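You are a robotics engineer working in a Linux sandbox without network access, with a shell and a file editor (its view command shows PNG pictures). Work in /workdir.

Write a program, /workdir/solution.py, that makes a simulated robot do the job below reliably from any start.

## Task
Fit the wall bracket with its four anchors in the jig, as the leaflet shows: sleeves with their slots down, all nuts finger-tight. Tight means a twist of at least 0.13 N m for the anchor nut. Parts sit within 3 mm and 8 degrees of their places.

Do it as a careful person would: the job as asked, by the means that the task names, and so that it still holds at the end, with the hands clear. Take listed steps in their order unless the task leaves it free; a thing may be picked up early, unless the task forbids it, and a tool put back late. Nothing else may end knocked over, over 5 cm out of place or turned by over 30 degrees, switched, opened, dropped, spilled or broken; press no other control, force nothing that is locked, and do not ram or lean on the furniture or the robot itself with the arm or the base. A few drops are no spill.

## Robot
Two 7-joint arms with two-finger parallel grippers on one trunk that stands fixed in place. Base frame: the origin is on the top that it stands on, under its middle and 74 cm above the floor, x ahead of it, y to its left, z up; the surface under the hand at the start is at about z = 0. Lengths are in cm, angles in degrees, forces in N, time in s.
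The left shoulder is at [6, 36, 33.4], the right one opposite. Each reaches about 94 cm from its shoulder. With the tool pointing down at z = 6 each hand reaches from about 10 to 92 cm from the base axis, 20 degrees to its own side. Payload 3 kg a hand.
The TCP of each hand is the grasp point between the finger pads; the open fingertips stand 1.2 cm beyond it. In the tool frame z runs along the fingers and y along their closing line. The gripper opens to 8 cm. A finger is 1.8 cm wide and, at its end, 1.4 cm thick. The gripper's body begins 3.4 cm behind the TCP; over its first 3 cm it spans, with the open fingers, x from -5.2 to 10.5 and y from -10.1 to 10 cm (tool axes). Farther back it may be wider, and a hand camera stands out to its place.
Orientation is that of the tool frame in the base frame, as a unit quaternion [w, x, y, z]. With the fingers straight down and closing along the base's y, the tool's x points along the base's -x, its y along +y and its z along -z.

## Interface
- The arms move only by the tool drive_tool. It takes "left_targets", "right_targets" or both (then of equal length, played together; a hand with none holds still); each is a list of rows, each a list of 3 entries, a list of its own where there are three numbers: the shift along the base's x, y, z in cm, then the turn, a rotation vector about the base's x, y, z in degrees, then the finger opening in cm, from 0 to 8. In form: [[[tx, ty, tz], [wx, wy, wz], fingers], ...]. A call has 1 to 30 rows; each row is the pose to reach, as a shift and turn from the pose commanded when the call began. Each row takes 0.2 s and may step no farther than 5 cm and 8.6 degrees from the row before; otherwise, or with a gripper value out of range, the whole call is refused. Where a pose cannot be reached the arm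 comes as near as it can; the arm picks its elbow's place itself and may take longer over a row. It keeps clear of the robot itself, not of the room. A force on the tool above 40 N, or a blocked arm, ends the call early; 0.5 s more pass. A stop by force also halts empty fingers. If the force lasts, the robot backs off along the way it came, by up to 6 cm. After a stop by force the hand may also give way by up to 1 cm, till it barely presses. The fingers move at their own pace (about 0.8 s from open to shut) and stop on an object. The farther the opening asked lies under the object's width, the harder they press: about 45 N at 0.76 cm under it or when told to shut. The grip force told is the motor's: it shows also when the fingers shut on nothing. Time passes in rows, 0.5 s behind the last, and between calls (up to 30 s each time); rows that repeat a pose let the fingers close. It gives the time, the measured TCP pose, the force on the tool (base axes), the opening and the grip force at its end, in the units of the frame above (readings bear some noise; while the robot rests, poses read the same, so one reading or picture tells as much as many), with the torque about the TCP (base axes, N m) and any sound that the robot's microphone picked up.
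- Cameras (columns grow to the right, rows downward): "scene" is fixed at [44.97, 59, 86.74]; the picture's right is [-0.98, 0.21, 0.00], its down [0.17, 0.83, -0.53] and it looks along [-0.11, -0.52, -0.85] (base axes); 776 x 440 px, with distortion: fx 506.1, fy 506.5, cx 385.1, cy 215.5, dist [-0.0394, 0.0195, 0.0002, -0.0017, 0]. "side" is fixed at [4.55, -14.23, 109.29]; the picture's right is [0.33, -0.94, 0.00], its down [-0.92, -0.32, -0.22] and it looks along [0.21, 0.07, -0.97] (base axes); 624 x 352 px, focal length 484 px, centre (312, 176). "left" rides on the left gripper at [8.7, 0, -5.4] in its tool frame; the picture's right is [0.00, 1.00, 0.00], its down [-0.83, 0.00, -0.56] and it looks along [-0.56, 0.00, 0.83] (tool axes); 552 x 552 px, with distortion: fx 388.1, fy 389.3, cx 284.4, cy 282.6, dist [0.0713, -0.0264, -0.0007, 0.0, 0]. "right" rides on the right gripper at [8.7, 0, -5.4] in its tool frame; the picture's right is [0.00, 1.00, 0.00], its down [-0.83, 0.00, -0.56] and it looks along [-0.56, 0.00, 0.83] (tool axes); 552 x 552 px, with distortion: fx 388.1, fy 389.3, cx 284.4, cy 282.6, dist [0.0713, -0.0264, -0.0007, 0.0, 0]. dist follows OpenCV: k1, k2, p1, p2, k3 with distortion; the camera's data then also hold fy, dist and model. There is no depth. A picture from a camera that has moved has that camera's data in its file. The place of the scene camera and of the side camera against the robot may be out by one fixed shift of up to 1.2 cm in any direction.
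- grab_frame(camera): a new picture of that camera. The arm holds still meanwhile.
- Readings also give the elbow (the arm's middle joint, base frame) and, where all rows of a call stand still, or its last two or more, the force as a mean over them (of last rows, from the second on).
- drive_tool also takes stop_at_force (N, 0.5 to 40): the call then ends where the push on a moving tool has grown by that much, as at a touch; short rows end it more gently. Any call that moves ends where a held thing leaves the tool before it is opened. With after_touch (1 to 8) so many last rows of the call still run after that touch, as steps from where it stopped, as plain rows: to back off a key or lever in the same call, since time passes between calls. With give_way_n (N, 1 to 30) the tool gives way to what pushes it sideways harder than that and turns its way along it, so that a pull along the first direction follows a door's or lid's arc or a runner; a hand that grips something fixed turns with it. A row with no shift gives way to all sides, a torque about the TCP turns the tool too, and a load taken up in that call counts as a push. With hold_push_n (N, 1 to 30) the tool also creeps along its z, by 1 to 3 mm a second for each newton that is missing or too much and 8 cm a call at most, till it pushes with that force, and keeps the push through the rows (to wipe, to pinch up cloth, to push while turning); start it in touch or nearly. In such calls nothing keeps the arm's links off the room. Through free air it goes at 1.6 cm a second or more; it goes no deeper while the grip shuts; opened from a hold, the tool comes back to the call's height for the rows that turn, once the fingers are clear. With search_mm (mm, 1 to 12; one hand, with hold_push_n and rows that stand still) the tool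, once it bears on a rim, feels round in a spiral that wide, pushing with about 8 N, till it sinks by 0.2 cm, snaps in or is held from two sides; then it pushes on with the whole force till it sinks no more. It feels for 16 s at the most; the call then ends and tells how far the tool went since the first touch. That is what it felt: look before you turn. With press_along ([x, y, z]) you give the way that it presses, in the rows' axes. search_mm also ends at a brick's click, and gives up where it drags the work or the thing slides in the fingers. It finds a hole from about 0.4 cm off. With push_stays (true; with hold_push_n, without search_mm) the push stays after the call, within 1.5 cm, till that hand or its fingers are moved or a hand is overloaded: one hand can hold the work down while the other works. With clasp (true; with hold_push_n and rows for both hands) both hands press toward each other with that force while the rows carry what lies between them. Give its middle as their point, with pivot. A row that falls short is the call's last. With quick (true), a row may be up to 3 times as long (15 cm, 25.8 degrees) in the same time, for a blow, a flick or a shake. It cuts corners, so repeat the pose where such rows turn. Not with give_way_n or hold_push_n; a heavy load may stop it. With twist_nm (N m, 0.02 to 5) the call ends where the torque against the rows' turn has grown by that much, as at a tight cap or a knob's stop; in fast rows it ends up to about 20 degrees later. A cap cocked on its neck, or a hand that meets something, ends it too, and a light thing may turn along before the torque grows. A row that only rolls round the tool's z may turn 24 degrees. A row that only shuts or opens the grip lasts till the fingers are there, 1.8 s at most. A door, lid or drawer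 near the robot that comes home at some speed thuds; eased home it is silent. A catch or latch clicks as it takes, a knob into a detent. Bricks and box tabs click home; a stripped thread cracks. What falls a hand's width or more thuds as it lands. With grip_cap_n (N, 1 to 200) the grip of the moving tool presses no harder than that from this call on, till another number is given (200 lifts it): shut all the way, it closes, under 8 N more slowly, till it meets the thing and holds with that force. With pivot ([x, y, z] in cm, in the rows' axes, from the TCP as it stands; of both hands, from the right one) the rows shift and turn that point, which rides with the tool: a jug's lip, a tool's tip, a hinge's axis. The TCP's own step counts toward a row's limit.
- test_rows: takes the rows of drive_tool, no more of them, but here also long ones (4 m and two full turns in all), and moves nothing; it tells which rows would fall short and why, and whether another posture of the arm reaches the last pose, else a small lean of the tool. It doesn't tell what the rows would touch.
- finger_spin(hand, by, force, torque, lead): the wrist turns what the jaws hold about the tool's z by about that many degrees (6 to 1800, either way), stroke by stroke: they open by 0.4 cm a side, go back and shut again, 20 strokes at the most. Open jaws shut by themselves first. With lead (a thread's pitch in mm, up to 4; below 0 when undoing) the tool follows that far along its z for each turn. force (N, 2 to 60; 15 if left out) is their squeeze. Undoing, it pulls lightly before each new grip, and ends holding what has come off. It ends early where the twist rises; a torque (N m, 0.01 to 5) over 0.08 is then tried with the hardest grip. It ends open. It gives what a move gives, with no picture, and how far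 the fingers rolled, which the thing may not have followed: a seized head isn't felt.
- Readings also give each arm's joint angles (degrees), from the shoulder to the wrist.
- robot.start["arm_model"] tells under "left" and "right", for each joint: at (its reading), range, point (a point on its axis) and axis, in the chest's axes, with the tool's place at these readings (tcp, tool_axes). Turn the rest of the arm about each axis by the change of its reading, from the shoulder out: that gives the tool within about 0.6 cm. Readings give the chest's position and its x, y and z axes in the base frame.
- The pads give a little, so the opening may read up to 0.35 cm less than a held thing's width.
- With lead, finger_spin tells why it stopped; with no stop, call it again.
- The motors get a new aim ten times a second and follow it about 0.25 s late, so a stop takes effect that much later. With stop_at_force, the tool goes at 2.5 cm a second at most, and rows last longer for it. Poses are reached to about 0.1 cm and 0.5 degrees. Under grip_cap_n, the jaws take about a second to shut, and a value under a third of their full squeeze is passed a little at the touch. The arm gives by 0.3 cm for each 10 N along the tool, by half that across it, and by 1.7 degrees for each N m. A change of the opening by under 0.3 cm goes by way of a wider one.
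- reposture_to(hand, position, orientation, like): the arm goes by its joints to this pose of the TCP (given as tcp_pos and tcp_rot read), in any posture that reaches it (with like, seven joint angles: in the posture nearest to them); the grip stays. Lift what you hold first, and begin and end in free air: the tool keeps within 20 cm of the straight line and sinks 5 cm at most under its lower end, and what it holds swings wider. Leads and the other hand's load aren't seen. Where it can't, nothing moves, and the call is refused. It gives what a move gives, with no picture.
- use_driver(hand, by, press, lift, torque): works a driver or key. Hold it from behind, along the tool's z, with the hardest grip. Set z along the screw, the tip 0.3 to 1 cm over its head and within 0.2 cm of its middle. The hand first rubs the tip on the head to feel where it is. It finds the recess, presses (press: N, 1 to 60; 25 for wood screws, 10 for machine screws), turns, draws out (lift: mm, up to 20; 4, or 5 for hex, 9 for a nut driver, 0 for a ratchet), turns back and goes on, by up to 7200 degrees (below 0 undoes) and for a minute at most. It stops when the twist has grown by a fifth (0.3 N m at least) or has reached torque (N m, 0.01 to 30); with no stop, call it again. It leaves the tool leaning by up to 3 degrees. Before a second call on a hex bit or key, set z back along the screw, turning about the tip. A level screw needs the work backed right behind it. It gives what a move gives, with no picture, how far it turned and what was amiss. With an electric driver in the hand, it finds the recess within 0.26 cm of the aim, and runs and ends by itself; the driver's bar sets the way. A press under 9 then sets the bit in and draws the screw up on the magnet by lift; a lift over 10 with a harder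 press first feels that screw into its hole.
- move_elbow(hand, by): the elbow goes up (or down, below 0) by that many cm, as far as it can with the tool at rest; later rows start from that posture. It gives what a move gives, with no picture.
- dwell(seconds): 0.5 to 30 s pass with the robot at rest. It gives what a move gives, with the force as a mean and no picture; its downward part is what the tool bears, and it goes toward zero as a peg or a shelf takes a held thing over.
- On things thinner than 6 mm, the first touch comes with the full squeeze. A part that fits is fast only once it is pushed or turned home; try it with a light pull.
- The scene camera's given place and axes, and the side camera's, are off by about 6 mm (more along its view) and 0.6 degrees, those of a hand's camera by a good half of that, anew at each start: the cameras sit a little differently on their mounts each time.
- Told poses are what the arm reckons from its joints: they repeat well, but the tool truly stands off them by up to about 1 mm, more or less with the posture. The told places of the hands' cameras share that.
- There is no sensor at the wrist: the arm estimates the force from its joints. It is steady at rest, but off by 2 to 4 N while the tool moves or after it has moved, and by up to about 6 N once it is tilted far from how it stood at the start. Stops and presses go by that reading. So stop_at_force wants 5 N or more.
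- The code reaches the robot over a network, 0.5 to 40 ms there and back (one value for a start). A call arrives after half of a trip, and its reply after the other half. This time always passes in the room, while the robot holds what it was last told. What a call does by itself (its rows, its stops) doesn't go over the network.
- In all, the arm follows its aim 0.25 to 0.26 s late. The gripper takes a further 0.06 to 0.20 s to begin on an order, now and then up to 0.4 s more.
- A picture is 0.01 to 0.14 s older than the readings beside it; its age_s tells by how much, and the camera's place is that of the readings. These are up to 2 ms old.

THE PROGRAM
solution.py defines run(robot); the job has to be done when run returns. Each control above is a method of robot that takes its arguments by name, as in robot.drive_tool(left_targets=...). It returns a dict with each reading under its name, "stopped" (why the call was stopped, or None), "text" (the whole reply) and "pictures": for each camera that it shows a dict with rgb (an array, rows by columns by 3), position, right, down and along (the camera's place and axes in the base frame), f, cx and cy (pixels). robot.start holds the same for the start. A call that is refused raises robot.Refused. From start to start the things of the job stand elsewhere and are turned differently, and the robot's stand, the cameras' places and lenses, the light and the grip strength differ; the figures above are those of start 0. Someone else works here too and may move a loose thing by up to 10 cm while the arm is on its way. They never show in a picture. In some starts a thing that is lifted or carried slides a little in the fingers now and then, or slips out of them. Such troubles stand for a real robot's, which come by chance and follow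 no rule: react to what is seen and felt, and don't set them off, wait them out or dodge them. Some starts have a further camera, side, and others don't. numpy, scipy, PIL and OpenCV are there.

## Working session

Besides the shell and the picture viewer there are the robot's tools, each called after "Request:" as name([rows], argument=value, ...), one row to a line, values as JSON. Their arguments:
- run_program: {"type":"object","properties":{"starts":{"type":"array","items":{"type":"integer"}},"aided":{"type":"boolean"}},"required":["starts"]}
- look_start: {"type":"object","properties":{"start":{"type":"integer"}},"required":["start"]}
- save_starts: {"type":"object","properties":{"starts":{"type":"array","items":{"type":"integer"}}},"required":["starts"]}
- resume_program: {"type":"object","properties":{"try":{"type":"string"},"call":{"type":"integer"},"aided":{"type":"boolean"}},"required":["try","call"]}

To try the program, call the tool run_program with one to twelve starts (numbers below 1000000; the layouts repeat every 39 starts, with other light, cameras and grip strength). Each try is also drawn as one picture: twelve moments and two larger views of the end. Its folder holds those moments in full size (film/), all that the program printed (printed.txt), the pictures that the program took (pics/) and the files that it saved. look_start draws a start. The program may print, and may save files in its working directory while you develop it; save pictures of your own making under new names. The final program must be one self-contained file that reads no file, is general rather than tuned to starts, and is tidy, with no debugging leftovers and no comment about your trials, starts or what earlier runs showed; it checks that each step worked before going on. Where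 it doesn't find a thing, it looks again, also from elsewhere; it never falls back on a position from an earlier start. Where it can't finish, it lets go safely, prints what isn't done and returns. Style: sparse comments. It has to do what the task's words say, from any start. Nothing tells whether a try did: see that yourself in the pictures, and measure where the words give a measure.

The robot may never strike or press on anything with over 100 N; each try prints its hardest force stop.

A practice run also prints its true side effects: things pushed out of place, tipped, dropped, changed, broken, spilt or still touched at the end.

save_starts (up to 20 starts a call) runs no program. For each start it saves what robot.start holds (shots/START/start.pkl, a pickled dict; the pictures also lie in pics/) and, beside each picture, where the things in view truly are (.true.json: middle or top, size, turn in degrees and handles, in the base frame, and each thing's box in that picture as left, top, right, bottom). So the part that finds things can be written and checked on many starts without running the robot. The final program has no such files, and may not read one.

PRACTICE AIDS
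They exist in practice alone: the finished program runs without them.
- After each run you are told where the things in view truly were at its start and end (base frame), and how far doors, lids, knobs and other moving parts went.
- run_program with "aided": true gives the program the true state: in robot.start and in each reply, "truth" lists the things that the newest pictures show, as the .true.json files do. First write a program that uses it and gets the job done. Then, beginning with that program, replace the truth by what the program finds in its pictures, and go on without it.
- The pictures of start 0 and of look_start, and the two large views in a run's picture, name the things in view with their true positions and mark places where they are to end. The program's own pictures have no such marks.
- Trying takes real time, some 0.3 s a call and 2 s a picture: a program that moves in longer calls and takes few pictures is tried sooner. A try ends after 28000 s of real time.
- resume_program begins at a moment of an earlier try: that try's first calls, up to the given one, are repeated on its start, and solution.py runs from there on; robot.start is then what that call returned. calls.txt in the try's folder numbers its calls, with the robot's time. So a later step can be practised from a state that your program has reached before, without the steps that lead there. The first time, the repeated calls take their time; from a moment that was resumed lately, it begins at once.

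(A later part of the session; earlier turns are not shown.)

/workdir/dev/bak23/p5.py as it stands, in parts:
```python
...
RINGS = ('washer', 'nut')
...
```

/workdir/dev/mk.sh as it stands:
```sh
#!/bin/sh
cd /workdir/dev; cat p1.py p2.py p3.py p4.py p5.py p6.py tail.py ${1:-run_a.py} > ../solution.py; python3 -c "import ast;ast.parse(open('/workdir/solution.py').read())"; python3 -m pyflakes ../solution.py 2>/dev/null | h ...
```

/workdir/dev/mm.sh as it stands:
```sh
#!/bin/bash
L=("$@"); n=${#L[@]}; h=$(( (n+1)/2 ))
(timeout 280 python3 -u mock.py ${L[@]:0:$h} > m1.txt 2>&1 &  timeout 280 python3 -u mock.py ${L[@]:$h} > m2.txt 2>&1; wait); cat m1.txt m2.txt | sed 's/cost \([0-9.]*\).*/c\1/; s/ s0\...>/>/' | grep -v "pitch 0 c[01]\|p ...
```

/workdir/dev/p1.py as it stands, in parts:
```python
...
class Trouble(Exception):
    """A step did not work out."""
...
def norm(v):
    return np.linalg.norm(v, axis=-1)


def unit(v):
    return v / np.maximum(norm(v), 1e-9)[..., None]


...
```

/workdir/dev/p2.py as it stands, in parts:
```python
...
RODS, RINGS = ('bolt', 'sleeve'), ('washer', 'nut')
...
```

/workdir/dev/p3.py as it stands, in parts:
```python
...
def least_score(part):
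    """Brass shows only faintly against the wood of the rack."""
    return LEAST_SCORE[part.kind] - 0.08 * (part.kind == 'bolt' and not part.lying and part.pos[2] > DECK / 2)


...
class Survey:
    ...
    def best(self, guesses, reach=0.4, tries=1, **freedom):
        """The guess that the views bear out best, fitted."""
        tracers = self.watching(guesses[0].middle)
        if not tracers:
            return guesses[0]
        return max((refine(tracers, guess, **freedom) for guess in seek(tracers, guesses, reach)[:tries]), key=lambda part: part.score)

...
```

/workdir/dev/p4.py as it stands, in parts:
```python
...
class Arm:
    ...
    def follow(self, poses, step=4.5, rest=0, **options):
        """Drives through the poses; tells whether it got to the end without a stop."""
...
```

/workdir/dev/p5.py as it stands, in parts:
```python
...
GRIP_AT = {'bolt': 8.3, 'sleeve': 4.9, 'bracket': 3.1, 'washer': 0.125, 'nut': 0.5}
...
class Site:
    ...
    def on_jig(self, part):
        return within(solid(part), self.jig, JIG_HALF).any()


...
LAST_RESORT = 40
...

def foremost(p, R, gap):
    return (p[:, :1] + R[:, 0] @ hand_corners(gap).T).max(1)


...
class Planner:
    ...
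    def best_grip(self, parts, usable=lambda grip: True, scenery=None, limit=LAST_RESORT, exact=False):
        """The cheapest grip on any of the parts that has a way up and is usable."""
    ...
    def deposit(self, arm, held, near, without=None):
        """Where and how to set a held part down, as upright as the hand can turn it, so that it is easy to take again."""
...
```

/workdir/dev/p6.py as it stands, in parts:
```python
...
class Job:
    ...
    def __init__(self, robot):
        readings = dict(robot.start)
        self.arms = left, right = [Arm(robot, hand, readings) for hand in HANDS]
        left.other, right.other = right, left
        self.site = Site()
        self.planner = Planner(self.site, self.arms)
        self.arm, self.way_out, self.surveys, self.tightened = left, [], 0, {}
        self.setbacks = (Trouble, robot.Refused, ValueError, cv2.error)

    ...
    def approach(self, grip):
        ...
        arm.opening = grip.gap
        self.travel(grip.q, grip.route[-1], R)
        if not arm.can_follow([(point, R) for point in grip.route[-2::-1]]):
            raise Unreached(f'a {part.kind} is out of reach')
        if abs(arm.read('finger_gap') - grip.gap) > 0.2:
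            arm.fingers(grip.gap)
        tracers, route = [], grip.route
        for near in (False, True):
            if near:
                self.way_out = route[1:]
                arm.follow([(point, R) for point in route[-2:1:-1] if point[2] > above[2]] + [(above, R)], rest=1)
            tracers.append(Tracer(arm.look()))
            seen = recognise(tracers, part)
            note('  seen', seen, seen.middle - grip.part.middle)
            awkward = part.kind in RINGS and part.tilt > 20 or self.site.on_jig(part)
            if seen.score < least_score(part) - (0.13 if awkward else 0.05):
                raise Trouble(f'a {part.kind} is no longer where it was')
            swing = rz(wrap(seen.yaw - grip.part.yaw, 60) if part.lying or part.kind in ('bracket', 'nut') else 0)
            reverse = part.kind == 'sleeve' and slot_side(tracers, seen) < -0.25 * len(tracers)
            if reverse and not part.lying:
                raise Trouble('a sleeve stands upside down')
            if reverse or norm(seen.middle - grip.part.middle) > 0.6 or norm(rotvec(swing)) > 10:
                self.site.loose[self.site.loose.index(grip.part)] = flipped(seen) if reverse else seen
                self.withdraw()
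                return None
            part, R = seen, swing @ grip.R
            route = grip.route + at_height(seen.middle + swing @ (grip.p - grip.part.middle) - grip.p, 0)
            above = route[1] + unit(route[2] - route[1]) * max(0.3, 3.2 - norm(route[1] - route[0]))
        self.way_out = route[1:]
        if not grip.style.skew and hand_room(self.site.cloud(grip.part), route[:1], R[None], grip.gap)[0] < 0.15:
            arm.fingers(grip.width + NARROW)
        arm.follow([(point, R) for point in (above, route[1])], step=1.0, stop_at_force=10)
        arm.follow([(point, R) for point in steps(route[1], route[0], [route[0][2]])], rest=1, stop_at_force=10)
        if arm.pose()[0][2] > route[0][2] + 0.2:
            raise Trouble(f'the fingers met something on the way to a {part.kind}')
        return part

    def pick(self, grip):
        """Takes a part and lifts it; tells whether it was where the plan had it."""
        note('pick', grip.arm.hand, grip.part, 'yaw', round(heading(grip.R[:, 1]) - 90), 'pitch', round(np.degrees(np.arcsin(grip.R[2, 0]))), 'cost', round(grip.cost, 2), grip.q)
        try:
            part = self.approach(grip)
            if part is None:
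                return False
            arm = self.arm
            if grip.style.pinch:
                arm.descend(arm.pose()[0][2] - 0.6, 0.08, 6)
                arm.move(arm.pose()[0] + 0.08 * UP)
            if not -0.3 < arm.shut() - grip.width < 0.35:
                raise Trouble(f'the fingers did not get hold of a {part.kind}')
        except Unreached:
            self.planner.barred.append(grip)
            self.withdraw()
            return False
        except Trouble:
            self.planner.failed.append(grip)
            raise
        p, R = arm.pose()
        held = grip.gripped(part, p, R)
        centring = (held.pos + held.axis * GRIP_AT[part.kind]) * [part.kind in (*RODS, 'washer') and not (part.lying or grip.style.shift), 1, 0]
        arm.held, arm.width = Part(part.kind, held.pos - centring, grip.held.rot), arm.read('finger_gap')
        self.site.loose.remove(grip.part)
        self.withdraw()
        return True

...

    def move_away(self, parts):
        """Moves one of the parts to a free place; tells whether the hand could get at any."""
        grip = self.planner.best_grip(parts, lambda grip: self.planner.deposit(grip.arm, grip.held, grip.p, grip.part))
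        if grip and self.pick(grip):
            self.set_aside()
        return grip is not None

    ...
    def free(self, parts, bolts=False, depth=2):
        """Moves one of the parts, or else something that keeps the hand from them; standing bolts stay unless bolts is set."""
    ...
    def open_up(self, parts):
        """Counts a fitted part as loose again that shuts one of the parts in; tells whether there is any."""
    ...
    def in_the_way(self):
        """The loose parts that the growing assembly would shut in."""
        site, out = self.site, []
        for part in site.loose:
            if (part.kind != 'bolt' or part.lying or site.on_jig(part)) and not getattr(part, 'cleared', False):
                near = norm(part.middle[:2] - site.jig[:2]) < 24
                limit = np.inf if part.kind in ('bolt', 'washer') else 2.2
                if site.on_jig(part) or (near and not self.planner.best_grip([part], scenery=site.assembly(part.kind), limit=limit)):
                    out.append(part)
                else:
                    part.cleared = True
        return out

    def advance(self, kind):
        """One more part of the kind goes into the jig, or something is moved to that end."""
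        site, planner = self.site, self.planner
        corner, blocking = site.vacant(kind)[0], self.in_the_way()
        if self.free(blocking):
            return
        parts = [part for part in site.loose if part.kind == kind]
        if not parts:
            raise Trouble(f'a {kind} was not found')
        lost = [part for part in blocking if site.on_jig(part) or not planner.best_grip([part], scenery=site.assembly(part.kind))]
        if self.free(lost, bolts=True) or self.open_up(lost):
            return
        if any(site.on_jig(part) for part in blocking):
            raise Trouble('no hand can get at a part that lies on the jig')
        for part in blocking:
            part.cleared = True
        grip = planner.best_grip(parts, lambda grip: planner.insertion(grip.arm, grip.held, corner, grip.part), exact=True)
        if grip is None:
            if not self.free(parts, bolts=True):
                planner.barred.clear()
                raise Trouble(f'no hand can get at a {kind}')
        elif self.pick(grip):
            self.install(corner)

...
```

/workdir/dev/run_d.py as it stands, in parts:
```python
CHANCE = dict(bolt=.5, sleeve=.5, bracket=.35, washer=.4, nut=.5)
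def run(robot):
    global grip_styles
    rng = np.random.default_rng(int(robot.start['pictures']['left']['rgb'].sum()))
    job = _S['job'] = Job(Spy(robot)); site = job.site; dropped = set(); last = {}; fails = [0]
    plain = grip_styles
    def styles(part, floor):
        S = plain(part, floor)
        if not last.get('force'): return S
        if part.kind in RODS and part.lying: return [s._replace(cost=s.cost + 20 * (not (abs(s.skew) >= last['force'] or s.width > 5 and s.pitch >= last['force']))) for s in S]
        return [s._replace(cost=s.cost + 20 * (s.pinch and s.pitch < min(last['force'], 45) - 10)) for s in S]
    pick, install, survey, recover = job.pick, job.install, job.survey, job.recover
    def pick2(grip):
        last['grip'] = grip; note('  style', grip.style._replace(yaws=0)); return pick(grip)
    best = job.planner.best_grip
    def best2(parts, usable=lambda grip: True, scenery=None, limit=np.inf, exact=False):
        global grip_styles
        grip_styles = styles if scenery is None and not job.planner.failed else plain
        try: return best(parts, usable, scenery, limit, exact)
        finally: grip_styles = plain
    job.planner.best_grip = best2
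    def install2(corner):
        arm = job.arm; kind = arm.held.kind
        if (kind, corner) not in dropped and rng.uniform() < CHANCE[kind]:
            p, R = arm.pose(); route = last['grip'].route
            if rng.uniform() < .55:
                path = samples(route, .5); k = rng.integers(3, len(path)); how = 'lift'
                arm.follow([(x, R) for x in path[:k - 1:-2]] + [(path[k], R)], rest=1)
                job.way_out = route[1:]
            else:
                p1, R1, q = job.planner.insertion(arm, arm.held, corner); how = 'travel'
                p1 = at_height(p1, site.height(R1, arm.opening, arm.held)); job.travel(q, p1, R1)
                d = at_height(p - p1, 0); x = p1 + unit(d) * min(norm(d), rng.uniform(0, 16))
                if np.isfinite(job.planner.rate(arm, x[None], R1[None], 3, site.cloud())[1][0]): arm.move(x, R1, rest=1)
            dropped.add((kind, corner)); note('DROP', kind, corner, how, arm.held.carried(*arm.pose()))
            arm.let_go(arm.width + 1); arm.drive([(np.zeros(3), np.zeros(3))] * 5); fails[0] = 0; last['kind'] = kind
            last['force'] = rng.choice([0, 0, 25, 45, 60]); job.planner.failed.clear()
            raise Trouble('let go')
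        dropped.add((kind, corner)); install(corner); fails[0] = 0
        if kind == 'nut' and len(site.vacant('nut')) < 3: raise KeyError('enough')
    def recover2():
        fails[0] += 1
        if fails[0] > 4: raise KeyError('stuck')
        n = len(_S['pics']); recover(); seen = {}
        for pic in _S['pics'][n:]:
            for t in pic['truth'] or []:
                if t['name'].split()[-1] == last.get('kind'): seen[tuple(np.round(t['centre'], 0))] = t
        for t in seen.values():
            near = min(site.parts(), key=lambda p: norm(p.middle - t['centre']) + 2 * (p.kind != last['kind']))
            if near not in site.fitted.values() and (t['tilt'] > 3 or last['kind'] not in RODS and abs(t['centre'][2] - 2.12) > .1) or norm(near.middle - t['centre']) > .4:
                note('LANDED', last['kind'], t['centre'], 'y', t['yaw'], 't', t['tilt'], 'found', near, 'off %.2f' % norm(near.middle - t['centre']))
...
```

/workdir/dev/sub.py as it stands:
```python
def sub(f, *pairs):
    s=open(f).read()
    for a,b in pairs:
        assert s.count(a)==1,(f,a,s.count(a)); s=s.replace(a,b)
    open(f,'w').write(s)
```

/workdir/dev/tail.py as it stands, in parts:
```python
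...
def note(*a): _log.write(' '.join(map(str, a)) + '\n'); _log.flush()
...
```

```bash
cd /workdir/dev; sed -n 1,126p p2.py
```

```text
CAMERA_AT = np.array([8.68, 0.0, -5.42])
CAMERA_AXES = np.array([[0, -0.8263, -0.5632], [1, 0, 0], [0, -0.5632, 0.8263]])
CLOSE_RANGE_TRIM = np.array([0, 0.06, 0, 0, 0, 0])
TABLE_COLOUR = np.array([88.0, 125.0, 114.0])


class Mount:
    """How a hand camera truly sits (shift and turn in its own axes), and its colour cast."""

    def __init__(self):
        self.offset = np.zeros(6)
        self.gain = np.ones(3, np.float32)


class View:
    """A picture of a hand camera with its geometry."""

    def __init__(self, picture, tcp, gap, mount):
        self.rgb, self.tcp, self.gap, self.mount = picture['rgb'], tcp, gap, mount
        told = np.array([picture['right'], picture['down'], picture['along']]).T
        self.rot = Rotation.from_matrix(told @ CAMERA_AXES.T).as_matrix()
        self.focal = np.array([picture['f'], picture.get('fy', picture['f'])])
        self.centre = np.array([picture['cx'], picture['cy']])
        self.dist = np.array(picture.get('dist', np.zeros(5)), float)
        self.size = np.array(self.rgb.shape[1::-1])
        self.update()

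    def update(self):
        told = self.rot @ CAMERA_AXES
        self.pos = self.tcp + self.rot @ CAMERA_AT + told @ self.mount.offset[:3]
        self.axes = told @ turn(self.mount.offset[3:], 1)

    def project(self, points):
        q = (points - self.pos) @ self.axes
        x, y = (np.clip(q[..., k] / np.maximum(q[..., 2], 0.5), -1.2, 1.2) for k in (0, 1))
        r, (k1, k2, p1, p2) = x * x + y * y, self.dist[:4]
        g = 1 + k1 * r + k2 * r * r
        bent = [x * g + 2 * p1 * x * y + p2 * (r + 2 * x * x), y * g + p1 * (r + 2 * y * y) + 2 * p2 * x * y]
        return np.stack(bent, -1) * self.focal + self.centre

    def image(self):
        return self.rgb.astype(np.float32) * self.mount.gain

    def open_area(self, pad=0.45):
        """Mask of the pixels that the fingers leave free."""
        mask = np.ones(self.size[::-1], np.uint8)
        for side in (-1, 1):
            inner = self.gap / 2 - pad / 2
            for span in (((1.0 + pad, inner, 1.7 + pad), (-0.9, inner, 1.7 + pad)),
                         ((-0.4, inner + 0.8, 1.0 + pad), (-3.4, inner + 0.8, 2.4 + pad))):
                corners = [[x, side * (y0 + y), z] for z, y0, w in span for y in (0, w) for x in (-1.0, 1.0)]
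                pixels = self.project(self.tcp + np.array(corners) @ self.rot.T)
                cv2.fillConvexPoly(mask, cv2.convexHull(pixels.astype(np.int32)), 0)
        mask[[0, 1, -2, -1]] = mask[:, [0, 1, -2, -1]] = 0
        return mask

    def pixels(self, grid, z):
        coarse = self.project(np.dstack([grid.coarse, np.full(grid.coarse.shape[:2], z)])).astype(np.float32)
        return cv2.resize(coarse, None, fx=grid.STRIDE, fy=grid.STRIDE)[grid.crop]

    def flatten(self, grid, z):
        """The picture as seen from above on the level z, and where it holds."""
        pixels = self.pixels(grid, z)
        valid = cv2.remap(self.open_area(), pixels, None, cv2.INTER_NEAREST)
        return cv2.remap(self.image(), pixels, None, cv2.INTER_LINEAR), valid


class Grid:
    """A raster on the table: rows along x, columns along y."""
    STRIDE = 8

    def __init__(self, low, high, scale):
        self.low, self.scale = np.array(low, float), scale
        self.shape = tuple(np.ceil((np.array(high) - low) * scale).astype(int))
        n, k = self.STRIDE, [np.arange(-1, s // self.STRIDE + 2) for s in self.shape]
        self.coarse = self.place(np.dstack(np.meshgrid(*k, indexing='ij')) * n + (n - 1) / 2)
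        self.crop = np.s_[n:n + self.shape[0], n:n + self.shape[1]]

    def place(self, cell):
        return self.low + np.asarray(cell) / self.scale

    def places(self):
        return self.place(np.moveaxis(np.indices(self.shape), 0, -1))

    def cell(self, p):
        return (np.asarray(p)[..., :2] - self.low) * self.scale

    def read(self, raster, p):
        return map_coordinates(raster, np.moveaxis(self.cell(p), -1, 0), order=1)


def balance(views):
    """Sets a camera's colour gain by the table's green."""
    pixels = np.concatenate([v.rgb[:380:4, ::4].reshape(-1, 3) for v in views]).astype(np.float32) + 1
    green = (pixels[:, 1] + pixels[:, 2]) / 2 / pixels[:, 0]
    table = pixels[(green > np.percentile(green, 60)) & (green < np.percentile(green, 95))]
    views[0].mount.gain = (TABLE_COLOUR / np.median(table, 0)).astype(np.float32)


# Part sizes. A part's own z runs along its axis, from its lower end as it is fitted.
DECK, RAIL = 1.2, 2.0
JIG_HALF, SOCKET_RADIUS, SOCKET_TOP = np.array([6.1, 8.88]), 1.84, 2.2
CORNERS = np.array([[3.2, 5.2, 0], [3.2, -5.2, 0], [-3.2, 5.2, 0], [-3.2, -5.2, 0]])
CROSSWISE = (0, 3, 1, 2)
PLATE_HALF, PLATE_TOP, LUG_TOP = np.array([4.8, 7.0]), 0.4, 4.6
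LENGTH = {'bolt': 9.4, 'sleeve': 6.0, 'bracket': LUG_TOP, 'washer': 0.25, 'nut': 1.0}
RADIUS = {'bolt': 0.6, 'sleeve': 0.8, 'bracket': 1.65, 'washer': 1.3, 'nut': 0.95}
SEAT = {'bolt': DECK, 'sleeve': 2.8, 'bracket': 8.8, 'washer': 9.2, 'nut': 9.45}
TIP = DECK + LENGTH['bolt']
RODS, RINGS = ('bolt', 'sleeve'), ('washer', 'nut')
BLANK = 2


def edge(points, along, outward, sign):
    """Edge samples; sign is 1 where the outer side is the brighter one, 0 where that is unknown, BLANK on a plain face."""
    n = len(points)
    return np.c_[points, np.broadcast_to(along, (n, 3)), np.broadcast_to(outward, (n, 3)), np.broadcast_to(sign, n)]


def line(a, b, outward, sign=0, n=8):
    a, b = np.array(a, float), np.array(b, float)
    return edge(a + np.outer((np.arange(n) + 0.5) / n, b - a), unit(b - a), outward, sign)
```

```bash
cd /workdir/dev; sed -n 195,459p p2.py
```

```text
def jig_edges(eye):
    rings = [rim(SOCKET_RADIUS, DECK, SOCKET_TOP, eye, 1, 40, c) for c in CORNERS]
    return np.vstack(rings + [slab(JIG_HALF, DECK, eye, -1, 24)])


def tip_edges(eye, low=8.3):
    """The threaded end of a bolt."""
    shoulder, sides, ray = circle(0.59, 9.22, 0, 28), flanks(0.59, low, 9.22, eye, 8), eye - 9.4 * UP
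    if ray[2] < 0:
        return np.vstack([shoulder[faces(shoulder, eye)], sides])
    plain = [circle(0.25, 9.4, BLANK, 10), circle(0.1, 9.4, BLANK, 6)] if norm(ray) < min(24, 1.6 * ray[2]) else []
    return np.vstack([circle(0.46, 9.4, 0, 20), shoulder[~faces(shoulder, eye, 0.1)], sides, *plain])


def head_edges(eye):
    """A bolt's head, as far as the shank leaves it in sight."""
    head = hexagon(0.15, 0.8, eye)
    ray = eye - head[:, :3]
    share = -(head[:, :2] * ray[:, :2]).sum(1) / (ray[:, :2] ** 2).sum(1)
    nearest = head[:, :3] + ray * np.clip(share, 0, 9.4 / max(eye[2], 9.4))[:, None]
    return head[norm(nearest[:, :2]) > np.interp(nearest[:, 2], (0.78, 0.8, 2.2), (0, 0.85, 0.62))]


def bolt_edges(eye):
    return np.vstack([tip_edges(eye, 6.0), flanks(0.6, 2.2, 6.0, eye, 8), head_edges(eye)])


def stud_edges(eye):
    """A bolt whose head is sunk in a hole."""
    return np.vstack([tip_edges(eye, 6.0), flanks(0.6, 2.6, 6.0, eye, 8)])


def sleeve_edges(eye):
    return np.vstack([barrel(0.8, 0, 6, eye), bore(0.63, 0, 6, eye, 1)])


def washer_outline(eye):
    return barrel(1.293, 0, 0.25, eye)


def washer_edges(eye):
    return np.vstack([washer_outline(eye), bore(0.65, 0, 0.25, eye)])


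def nut_edges(eye):
    return np.vstack([hexagon(0, 1, eye), bore(0.6, 0, 1, eye)])


def bracket_edges(eye):
    holes = [rim(0.72, PLATE_TOP, 0, eye, -1, 20, c) for c in CORNERS]
    return np.vstack(holes + [slab(PLATE_HALF, PLATE_TOP, eye, 1, 24)])


def propped_edges(eye):
    """A bracket with its own shadow behind its holes."""
    holes = [circle(0.72, PLATE_TOP, 0, 8, c) for c in CORNERS]
    return np.vstack(holes + [slab(PLATE_HALF, PLATE_TOP, eye, 1, 24)])


EDGES = {'bolt': bolt_edges, 'sleeve': sleeve_edges, 'bracket': bracket_edges, 'washer': washer_edges, 'nut': nut_edges}


class Part:
    """A part's kind and pose, and how well the pictures bear it out."""

    def __init__(self, kind, pos, rot=np.eye(3), score=0.0):
        self.kind, self.pos, self.rot, self.score = kind, np.array(pos, float), rot, score
        self.axis = rot[:, 2]
        self.middle = self.pos + self.axis * LENGTH[kind] / 2
        self.top = self.pos + self.axis * LENGTH[kind]
        self.tilt = np.degrees(np.arccos(np.clip(self.axis[2], -1, 1)))
        self.lying = self.tilt > (20 if kind in RODS else 50)
        self.yaw = heading(self.axis if self.lying else rot[:, 0])

    @classmethod
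    def centred(cls, kind, middle, rot, score=0.0):
        return cls(kind, middle - rot[:, 2] * LENGTH[kind] / 2, rot, score)

    def carried(self, p, R):
        """This part, given in a frame, as seen from the frame in which that one has the pose p, R."""
        return Part(self.kind, p + R @ self.pos, R @ self.rot, self.score)


class Tracer:
    """Finds a model's edges in one view; with golden, only those that bound something of brass."""

    def __init__(self, view, hidden=None, golden=False):
        self.view, self.free = view, view.open_area()
        if hidden is not None:
            cv2.fillConvexPoly(self.free, cv2.convexHull(view.project(hidden).astype(np.int32)), 0)
        self.smooth = cv2.GaussianBlur(view.image(), (0, 0), 0.8)
        if golden:
            self.smooth = cv2.GaussianBlur(np.dstack([300 * np.clip(tints(view.image())[0], 0.02, 0.22)] * 3), (0, 0), 1.0)

    def shows(self, p):
        return self.sample(self.free, self.view.project(p + 1.2 * around(4))[None], cv2.INTER_NEAREST).all()

    def locate(self, edges, R, t):
        """Pixels of the edge samples, their outward normals, and which of them are in sight."""
        points = edges[:, :3] @ R.T + t
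        pixels = self.view.project(points)
        run = unit(self.view.project(points + 0.01 * edges[:, 3:6] @ R.T) - pixels)
        normals = run[:, ::-1] * [1, -1]
        outward = self.view.project(points + 0.01 * edges[:, 6:9] @ R.T) - pixels
        normals *= np.where((outward * normals).sum(1) < 0, -1, 1)[:, None]
        return pixels, normals, self.sample(self.free, pixels[:, None], cv2.INTER_NEAREST)[:, 0] > 0

    @staticmethod
    def sample(raster, pixels, how=cv2.INTER_LINEAR):
        return cv2.remap(raster, pixels.astype(np.float32), None, how)

    def step(self, pixels, normals, signs):
        """The contrast across each edge, for pixels of shape (edges, trials, 2)."""
        half = 0.5 * normals[:, None]
        change = self.sample(self.smooth, pixels + half) - self.sample(self.smooth, pixels - half)
        return np.where(np.abs(signs[:, None]) != 1, norm(change) / 1.73, change.mean(2) * signs[:, None])

    def score(self, edges, R, t, shifts):
        """How well the picture bears the model out at each shift (summed), and the number of samples."""
        if len(edges) < 4:
            return np.zeros(len(shifts)), 0
        pixels, normals, seen = self.locate(edges, R, t)
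        if seen.sum() < 4:
            return np.zeros(len(shifts)), 0
        edges, pixels, normals = edges[seen], pixels[seen], normals[seen]
        points = edges[:, :3] @ R.T + t
        slope = np.stack([self.view.project(points + 0.1 * axis) - pixels for axis in np.eye(3)], 1) * 10
        pixels = pixels[:, None] + shifts @ slope
        across = self.step(pixels, normals, edges[:, 9])
        along = self.step(pixels, normals[:, ::-1] * [1, -1], np.zeros(len(edges)))
        blank = edges[:, 9] == BLANK
        clean = np.maximum(np.where(blank[:, None], np.hypot(across, along) - 3, across - 0.8 * along - 0.5), 0)
        return np.where(blank, -1.5, 1) @ (clean / (clean + 4)), (~blank).sum()

    def trace(self, edges, R, t, reach):
        """The clearest edge within reach (pixels) of each sample, with its normal and weight."""
        pixels, normals, seen = self.locate(edges, R, t)
        offsets = np.arange(-reach, reach + 0.01, 0.25)
        contrast = self.step(pixels[:, None] + offsets[:, None] * normals[:, None], normals, edges[:, 9])
        contrast = cv2.GaussianBlur(contrast.astype(np.float32), (7, 1), 1.5)
        before, here, after = contrast[:, :-2], contrast[:, 1:-1], contrast[:, 2:]
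        peaks = np.where((here >= before) & (here > after), here * (1 - 0.6 * (offsets[1:-1] / reach) ** 2), 0)
        best = np.arange(len(edges)), peaks.argmax(1)
        a, b, c = before[best], here[best], after[best]
        offset = offsets[1:-1][best[1]] + 0.125 * (a - c) / np.minimum(a - 2 * b + c, -1e-6)
        strength = np.maximum(peaks[best] - 1.5, 0) * seen * (edges[:, 9] != BLANK)
        return pixels + offset.clip(-reach, reach)[:, None] * normals, normals, strength / (strength + 4)


def fit(tracers, model, place, guess, spread, reaches=(4, 2.5, 2), start=None):
    """Robust least squares of place(x, view) -> (R, t) on the traced edges; spread is each number's prior."""
    guess, spread = np.array(guess, float), np.array(spread, float)
    x = guess if start is None else np.array(start, float)
    for reach in reaches:
        marks = []
        for tracer in tracers:
            R, t = place(x, tracer.view)
            edges = model((tracer.view.pos - t) @ R)
            marks.append((tracer.view, edges[:, :3], *tracer.trace(edges, R, t, reach)))

        def misses(y):
            poses = ((view, *place(y, view), points, found, normals) for view, points, found, normals, _ in marks)
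            return np.concatenate([((view.project(points @ R.T + t) - found) * normals).sum(1)
                                   for view, R, t, points, found, normals in poses])

        miss, trust = misses(x), np.concatenate([mark[-1] for mark in marks])
        J = np.stack([(misses(x + 0.01 * step) - miss) / 0.01 for step in np.diag(spread)], 1)
        off, step = (x - guess) / spread, np.zeros(len(x))
        for _ in range(8):
            weighted = J.T * (trust / (1 + ((miss + J @ step) / max(0.5, reach / 3)) ** 2))
            step = -np.linalg.solve(weighted @ J + np.eye(len(x)), weighted @ miss + off)
        x = x + step * spread
    return x


def support(tracers, model, place, x, shifts=np.zeros((1, 3))):
    """The share of the model's outline that the pictures bear out, for each shift."""
    total, count, full = 0, 0, 0
    for tracer in tracers:
        R, t = place(x, tracer.view)
        edges = model((tracer.view.pos - t) @ R)
        score, seen = tracer.score(edges, R, t, shifts)
        total, count, full = total + score, count + seen, max(full, len(edges))
    return total / max(count, 0.6 * full, 1)


def upright(x, view=None):
    return rz(x[3]), np.array(x[:3])


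def calibrate(views, jig):
    """Fits the jig's x, y, z and yaw together with the mount of the camera that took the views."""
    mount = views[0].mount

    def place(x, view):
        mount.offset = x[4:]
        view.update()
        return upright(x)

    tracers = [Tracer(v) for v in views]
    x = fit(tracers, jig_edges, place, np.r_[jig, np.zeros(6)], [2, 2, 0.05, 5] + [0.5] * 6, (14, 10, 7, 4, 2.5, 2),
            np.r_[jig, mount.offset])
    score = support(tracers, jig_edges, place, x)[0]
    mount.offset = x[4:] + CLOSE_RANGE_TRIM
    return x[:4], score


def lattice(*spans):
    """All combinations of the steps within the reaches, given as (reach, step) for each axis."""
    steps = [np.arange(-round(reach / step), round(reach / step) + 1) * step for reach, step in spans]
    return np.array(list(itertools.product(*steps)))


def model_of(part):
    if part.kind == 'bracket' and part.tilt > 3:
        return propped_edges
    return stud_edges if part.kind == 'bolt' and not part.lying else EDGES[part.kind]


def seek(tracers, guesses, reach=0.4, model=None, close=False):
    """The guesses, each shifted to where the pictures bear it out best, the best one first."""
    step = 0.06 if close else max(0.08, reach / 6)
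    shifts, out = lattice((reach, step), (reach, step), (0, 1)), []
    for part in guesses:
        scores = support(tracers, model or model_of(part), lambda x, view: (part.rot, part.pos), None, shifts)
        scores -= 0.08 * close * norm(shifts)
        out.append(Part(part.kind, part.pos + shifts[scores.argmax()], part.rot, scores.max()))
    return sorted(out, key=lambda part: -part.score)


def refine(tracers, part, rise=0.05, lean=0.3, model=None, reaches=(3.5, 2.5, 2)):
    """Fits a part that is about known; rise and lean tell how free its height and its tilt are."""
    model = model or model_of(part)

    def place(x, view=None):
        R = turn(x[3:], 1) @ part.rot
        return R, part.middle + x[:3] - R[:, 2] * LENGTH[part.kind] / 2

    x = fit(tracers, model, place, np.zeros(6), [0.3, 0.3, rise, lean, lean, 8], reaches)
    return Part(part.kind, *place(x)[::-1], support(tracers, model, place, x)[0])


def spun(part, angles):
    return [Part.centred(part.kind, part.middle, rz(a) @ part.rot) for a in angles]


def flipped(part):
    return Part.centred(part.kind, part.middle, part.rot @ turn(EX, 180), part.score)


def slot_side(tracers, sleeve):
    """Above zero where the sleeve's slots show at its own lower end, below where they show at the other."""
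    total = 0.0
    for tracer in tracers:
        eye = (tracer.view.pos - sleeve.pos) @ sleeve.rot
        if norm(eye[:2]) < 0.3 * abs(eye[2] - 3):
            continue
        ring = 0.8 * around(90, heading(eye) - 64)[:33]
        points = ring[:, None] + np.r_[np.linspace(0.3, 2.4, 12), np.linspace(3.6, 5.7, 12)][:, None] * UP
        pixels = tracer.view.project(points @ sleeve.rot.T + sleeve.pos)
        if tracer.sample(tracer.free, pixels, cv2.INTER_NEAREST).all():
            shade = np.median(np.log(tracer.sample(tracer.smooth, pixels).mean(2) + 10).reshape(-1, 2, 12), 2)
            dips = np.minimum(shade[:-8], shade[8:]) - shade[4:-4]
            total += dips[:, 0].max() - dips[:, 1].max()
    return total
```

```bash
cd /workdir/dev; cat > ed2.py <<'E'
from sub import sub
sub('p6.py',
("""            if near:
                self.way_out = route[1:]
                arm.follow([(point, R) for point in route[-2:1:-1] if point[2] > above[2]] + [(above, R)], rest=1)
""","""            if near:
                self.way_out, above = route[1:], hover(route)
                arm.follow([(point, R) for point in route[-2:1:-1] if point[2] > above[2]] + [(above, R)], rest=1)
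"""),
("""            awkward = part.kind in RINGS and part.tilt > 20 or self.site.on_jig(part)
            if seen.score < least_score(part) - (0.13 if awkward else 0.05):
                raise Trouble(f'a {part.kind} is no longer where it was')
""","""            awkward = part.kind in RINGS and part.tilt > 20 or self.site.on_jig(part) or grip.cost > LAST_RESORT
            if seen.score < least_score(part) - (0.13 if awkward else 0.05):
                if near or grip.cost < LAST_RESORT:
                    raise Trouble(f'a {part.kind} is no longer where it was')
                tracers.clear()
                continue
"""),
("""            above = route[1] + unit(route[2] - route[1]) * max(0.3, 3.2 - norm(route[1] - route[0]))
        self.way_out""","""        self.way_out"""),
("""for point in (above, route[1])], step=1.0""","""for point in (hover(route), route[1])], step=1.0"""),
("""        centring = (held.pos + held.axis * GRIP_AT[part.kind]) * [part.kind in (*RODS, 'washer') and not (part.lying or grip.style.shift), 1, 0]
""","""        between = held.middle if grip.width > 5 else held.pos + held.axis * GRIP_AT[part.kind]
        centring = between * [part.kind in (*RODS, 'washer') and not (part.lying or grip.style.shift), 1, 0]
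"""),
("""    def move_away(self, parts):
        \"\"\"Moves one of the parts to a free place; tells whether the hand could get at any.\"\"\"
        grip = self.planner.best_grip(parts, lambda grip: self.planner.deposit(grip.arm, grip.held, grip.p, grip.part))
""","""    def move_away(self, parts, limit=LAST_RESORT):
        \"\"\"Moves one of the parts to a free place; tells whether the hand could get at any.\"\"\"
        grip = self.planner.best_grip(parts, lambda grip: self.planner.deposit(grip.arm, grip.held, grip.p, grip.part), limit=limit)
"""),
("limit = np.inf if part.kind in ('bolt', 'washer') else 2.2","limit = LAST_RESORT if part.kind in ('bolt', 'washer') else 2.2"),
("if self.free(lost, bolts=True) or self.open_up(lost):","if self.free(lost, bolts=True) or self.move_away(lost, np.inf) or self.open_up(lost):"),
("""            if not self.free(parts, bolts=True):
""","""            if not (self.free(parts, bolts=True) or self.move_away(parts, np.inf)):
"""))
sub('p5.py',("""def foremost(""","""def hover(route):
    \"\"\"The point of a grip's way from which the part is looked at closely.\"\"\"
    return route[1] + unit(route[2] - route[1]) * max(0.3, 3.2 - norm(route[1] - route[0]))


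def foremost("""))
E
python3 ed2.py; sed -i 's/scenery=None, limit=np.inf, exact=False/scenery=None, limit=LAST_RESORT, exact=False/' run_d.py; cat tail.py; cat mkr.sh run_r.py; cat lg.sh
```

```text
import pickle, time, traceback, os
np.set_printoptions(precision=2, suppress=True, linewidth=250)
_log = open('log.txt', 'w'); _t0 = time.time(); _S = {'pics': [], 'calls': 0, 'clock': 0}
def note(*a): _log.write(' '.join(map(str, a)) + '\n'); _log.flush()
_print = print
def print(*a): note('PRINT', *a); 'let go' in str(a) or _print(*a)
Part.__repr__ = lambda s: '<%s %s y%.0f t%.0f s%.2f>' % (s.kind, s.middle, s.yaw, s.tilt, s.score)
def remarks(r):
    x = [l[:150] for l in r['text'].split('\n') if not l.startswith(('left_', 'right_', 'chest', 'clock', 'left joints', 'right joints', 'taken'))]
    return '#%d %.0fs %s' % (_S['calls'], time.time() - _t0, x or '')
class Spy:
    def __init__(s, robot): s.robot = robot; s.start = robot.start; s.Refused = robot.Refused
    def __getattr__(s, name):
        def call(**kw):
            _S['calls'] += 1
            try: r = getattr(s.robot, name)(**kw)
            except s.robot.Refused as e: note('  REFUSED', name, e); raise
            _S['clock'] = r.get('clock', _S['clock'])
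            if name == 'grab_frame':
                job = _S['job']; arm = job.arm; pic = {k: v for k, v in r['pictures'][kw['camera']].items() if k != 'rgb'}
                _S['pics'].append(dict(call=_S['calls'], pic=pic, hand=kw['camera'], tcp=np.array(r.get(arm.hand + '_tcp_pos', arm.pose()[0])), gap=arm.read('finger_gap'), truth=r.get('truth'), held=arm.held and (arm.held.kind, arm.held.pos, arm.held.rot), by=[f.name for f in traceback.extract_stack()[-8:-3]]))
                if r.get('truth') and job.site.jig is not None:
                    T = [t for t in r['truth'] if 'block' not in t['name'] and 'jig' not in t['name'] and (norm(np.array(t['centre'][:2]) - arm.pose()[0][:2]) < 4.5 or 'bracket' in t['name'] and t['centre'][2] > 9) and 'survey' not in _S['pics'][-1]['by']]
                    if T: note('    TRUTH', *['%s %s y%d t%d' % (t['name'].split()[-1], t['centre'], t['yaw'], t['tilt']) for t in T])
            return r
        return call
def dump(job):
    P = lambda p: (p.kind, p.pos, p.rot, p.score)
    site = job.site
    return dict(jig=site.jig, leaflet=site.leaflet, boards=dict(site.boards), loose=[P(p) for p in site.loose], fitted={k: P(p) for k, p in site.fitted.items()}, lean=site.lean.copy(),
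                arms=[dict(offset=a.mount.offset, gain=a.mount.gain, jig=a.jig, held=a.held and P(a.held), width=a.width, cap=a.cap, opening=a.opening, parked=a.parked) for a in job.arms],
                arm=job.arms.index(job.arm), surveys=job.surveys, readings={k: v for k, v in job.arm.readings.items() if k not in ('pictures', 'truth')}, calls=_S['calls'], clock=_S['clock'], way_out=job.way_out, tightened=dict(job.tightened))
def restore(job, d):
    site = job.site; site.jig, site.leaflet, site.lean = d['jig'], d['leaflet'], d['lean']; site.boards.update(d['boards'])
    site.loose = [Part(*p) for p in d['loose']]; site.fitted = {k: Part(*p) for k, p in d['fitted'].items()}
    for a, e in zip(job.arms, d['arms']):
        a.mount.offset, a.mount.gain, a.jig, a.held, a.width, a.opening, a.parked = e['offset'], e['gain'], e['jig'], e['held'] and Part(*e['held']), e['width'], e['opening'], e['parked']
    for a, e in zip(job.arms, d['arms']): a.cap = e.get('cap', 200)
    job.tightened = d.get('tightened', {})
    job.arm, job.surveys, job.way_out = job.arms[d['arm']], d['surveys'], d['way_out']
def checkpoint(job, *tag):
    _S.setdefault('states', []).append((tag, dump(job))); note('CHECKPOINT', len(_S['states']) - 1, *tag, 'call', _S['calls'], 'clock', _S['clock'])
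    save()
def save(): pickle.dump({k: v for k, v in _S.items() if k != 'job'}, open('record.pkl', 'wb'))
_advance = Job.advance
def _adv(self, kind):
    checkpoint(self, 'advance', kind); t = time.process_time(); _advance(self, kind); note('cpu', round(time.process_time() - t, 1))
Job.advance = _adv
#!/bin/sh
# usage: mkr.sh try state [runfile]
cd /workdir/dev; sed "s/TRY/$1/; s/STATE/$2/" ${3:-run_r.py} > /tmp/run_r.py; ./mk.sh /tmp/run_r.py
def run(robot):
    d = pickle.load(open('/workdir/runs/TRY/record.pkl', 'rb'))['states'][STATE][1]
    start = dict(d['readings']); start.update({k: v for k, v in robot.start.items() if k.startswith(HANDS)}); robot.start = start
    job = _S['job'] = Job(Spy(robot)); restore(job, d); _S['calls'] = d['calls']
    try:
        job.assemble(job.next_step)
    except Exception:
        note(traceback.format_exc()); _print(traceback.format_exc()[-300:])
    checkpoint(job, 'end')
    job.leave()
    print('Not done: ' + '; '.join(job.undone()) if job.undone() else 'done')
#!/bin/bash
# lg.sh run from to [all]
sed -n "$2,$3p" /workdir/runs/$1/log.txt | if [ -z "$4" ]; then grep -av "^  call\|^  test\|^cpu"; else grep -av "^  test\|^cpu\|grab_frame"; fi | sed "s/'head pan[^]]*\]',\?//; s/'stops so far[^']*',\?//; s/  */ /g; s/\[ /[/g; s/ \[\]$//; s/ call //; s/drive_tool/dr/; s/reposture_to/rp/; s/; the commanded pose.*//; s/the force on the tool changed by as much as was asked/touch/; s/ \(#[0-9]*\) [0-9]*s/ \1/" | cut -c1-${W:-200}
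```

```bash
cd /workdir/dev; cat > ed3.py <<'E'
from sub import sub
import shutil; shutil.copy('run_d.py','run_s.py')
sub('run_s.py',
("CHANCE = dict(bolt=.5, sleeve=.5, bracket=.35, washer=.4, nut=.5)","CHANCE = dict(bolt=.55, sleeve=.55, bracket=.15, washer=.3, nut=.7)"),
("    global grip_styles\n    rng","    global grip_styles, scattered_styles\n    rng"),
("""        if not last.get('force'): return S
        if part.kind in RODS and part.lying: return [s._replace(cost=s.cost + 20 * (not (abs(s.skew) >= last['force'] or s.width > 5 and s.pitch >= last['force']))) for s in S]
        return [s._replace(cost=s.cost + 20 * (s.pinch and s.pitch < min(last['force'], 45) - 10)) for s in S]
""","""        return [] if forced(part) else S
    def forced(part):
        return last.get('force') and part.kind == last['kind'] and floorbound(part) and not site.on_jig(part) and all(norm(part.middle[:2] - p.middle[:2]) > 1 for p in last['before'])
    def floorbound(part): return part.tilt > 80 and part.middle[2] < 1.1 if part.kind in RODS else part.tilt < 10 and part.pos[2] < .3 and part.kind != 'bracket'
    scatter = scattered_styles
    def scatter2(part, floor):
        S = scatter(part, floor)
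        return [s._replace(cost=LAST_RESORT + 1 + 8 * rng.uniform() + (8 - min(8, abs(s.roll))) + 3 * (s.width > 5)) for s in S] if forced(part) else S
    scattered_styles = scatter2
"""),
("""note('  style', grip.style._replace(yaws=0)); return pick(grip)
""","""note('  style', ' '.join('%s %.2f' % kv for kv in grip.style._asdict().items() if kv[0] != 'yaws'), 'way', grip.route[2] - grip.route[1])
        ok = False
        try: ok = pick(grip); return ok
        finally:
            if grip.cost > LAST_RESORT: note('SCATTER', grip.part.kind, ok, 'forced' if forced(grip.part) else 'NEEDED')
            if ok and grip.cost > LAST_RESORT: last['force'] = 0
    advance = job.advance
    def advance2(kind):
        parts = [part for part in site.loose if forced(part)]
        if parts and job.move_away(parts, np.inf): return
        last['force'] = 0; advance(kind)
    job.advance = advance2
"""),
("""    best = job.planner.best_grip
    def best2(parts, usable=lambda grip: True, scenery=None, limit=LAST_RESORT, exact=False):
        global grip_styles
        grip_styles = styles if scenery is None and not job.planner.failed else plain
        try: return best(parts, usable, scenery, limit, exact)
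        finally: grip_styles = plain
    job.planner.best_grip = best2
""",""),
("last['force'] = rng.choice([0, 0, 25, 45, 60]);","last['force'] = rng.uniform() < .7; last['before'] = list(site.loose);"),
("            raise Trouble('let go')","            raise Trouble('let go')"),
("        if fails[0] > 4: raise KeyError('stuck')","        if fails[0] > 2: last['force'] = 0\n        if fails[0] > 5: raise KeyError('stuck')"))
E
python3 ed3.py; ./mk.sh run_s.py; R=1 G="ok\|FAIL\|Error\|MOCK\|Trying" ./mm.sh 1 2 | uniq -c
```

```text
      1 1 ok sim 722 calls 480 swings 46 cpu 9
      1 2 ok sim 814 calls 534 swings 59 cpu 10
```

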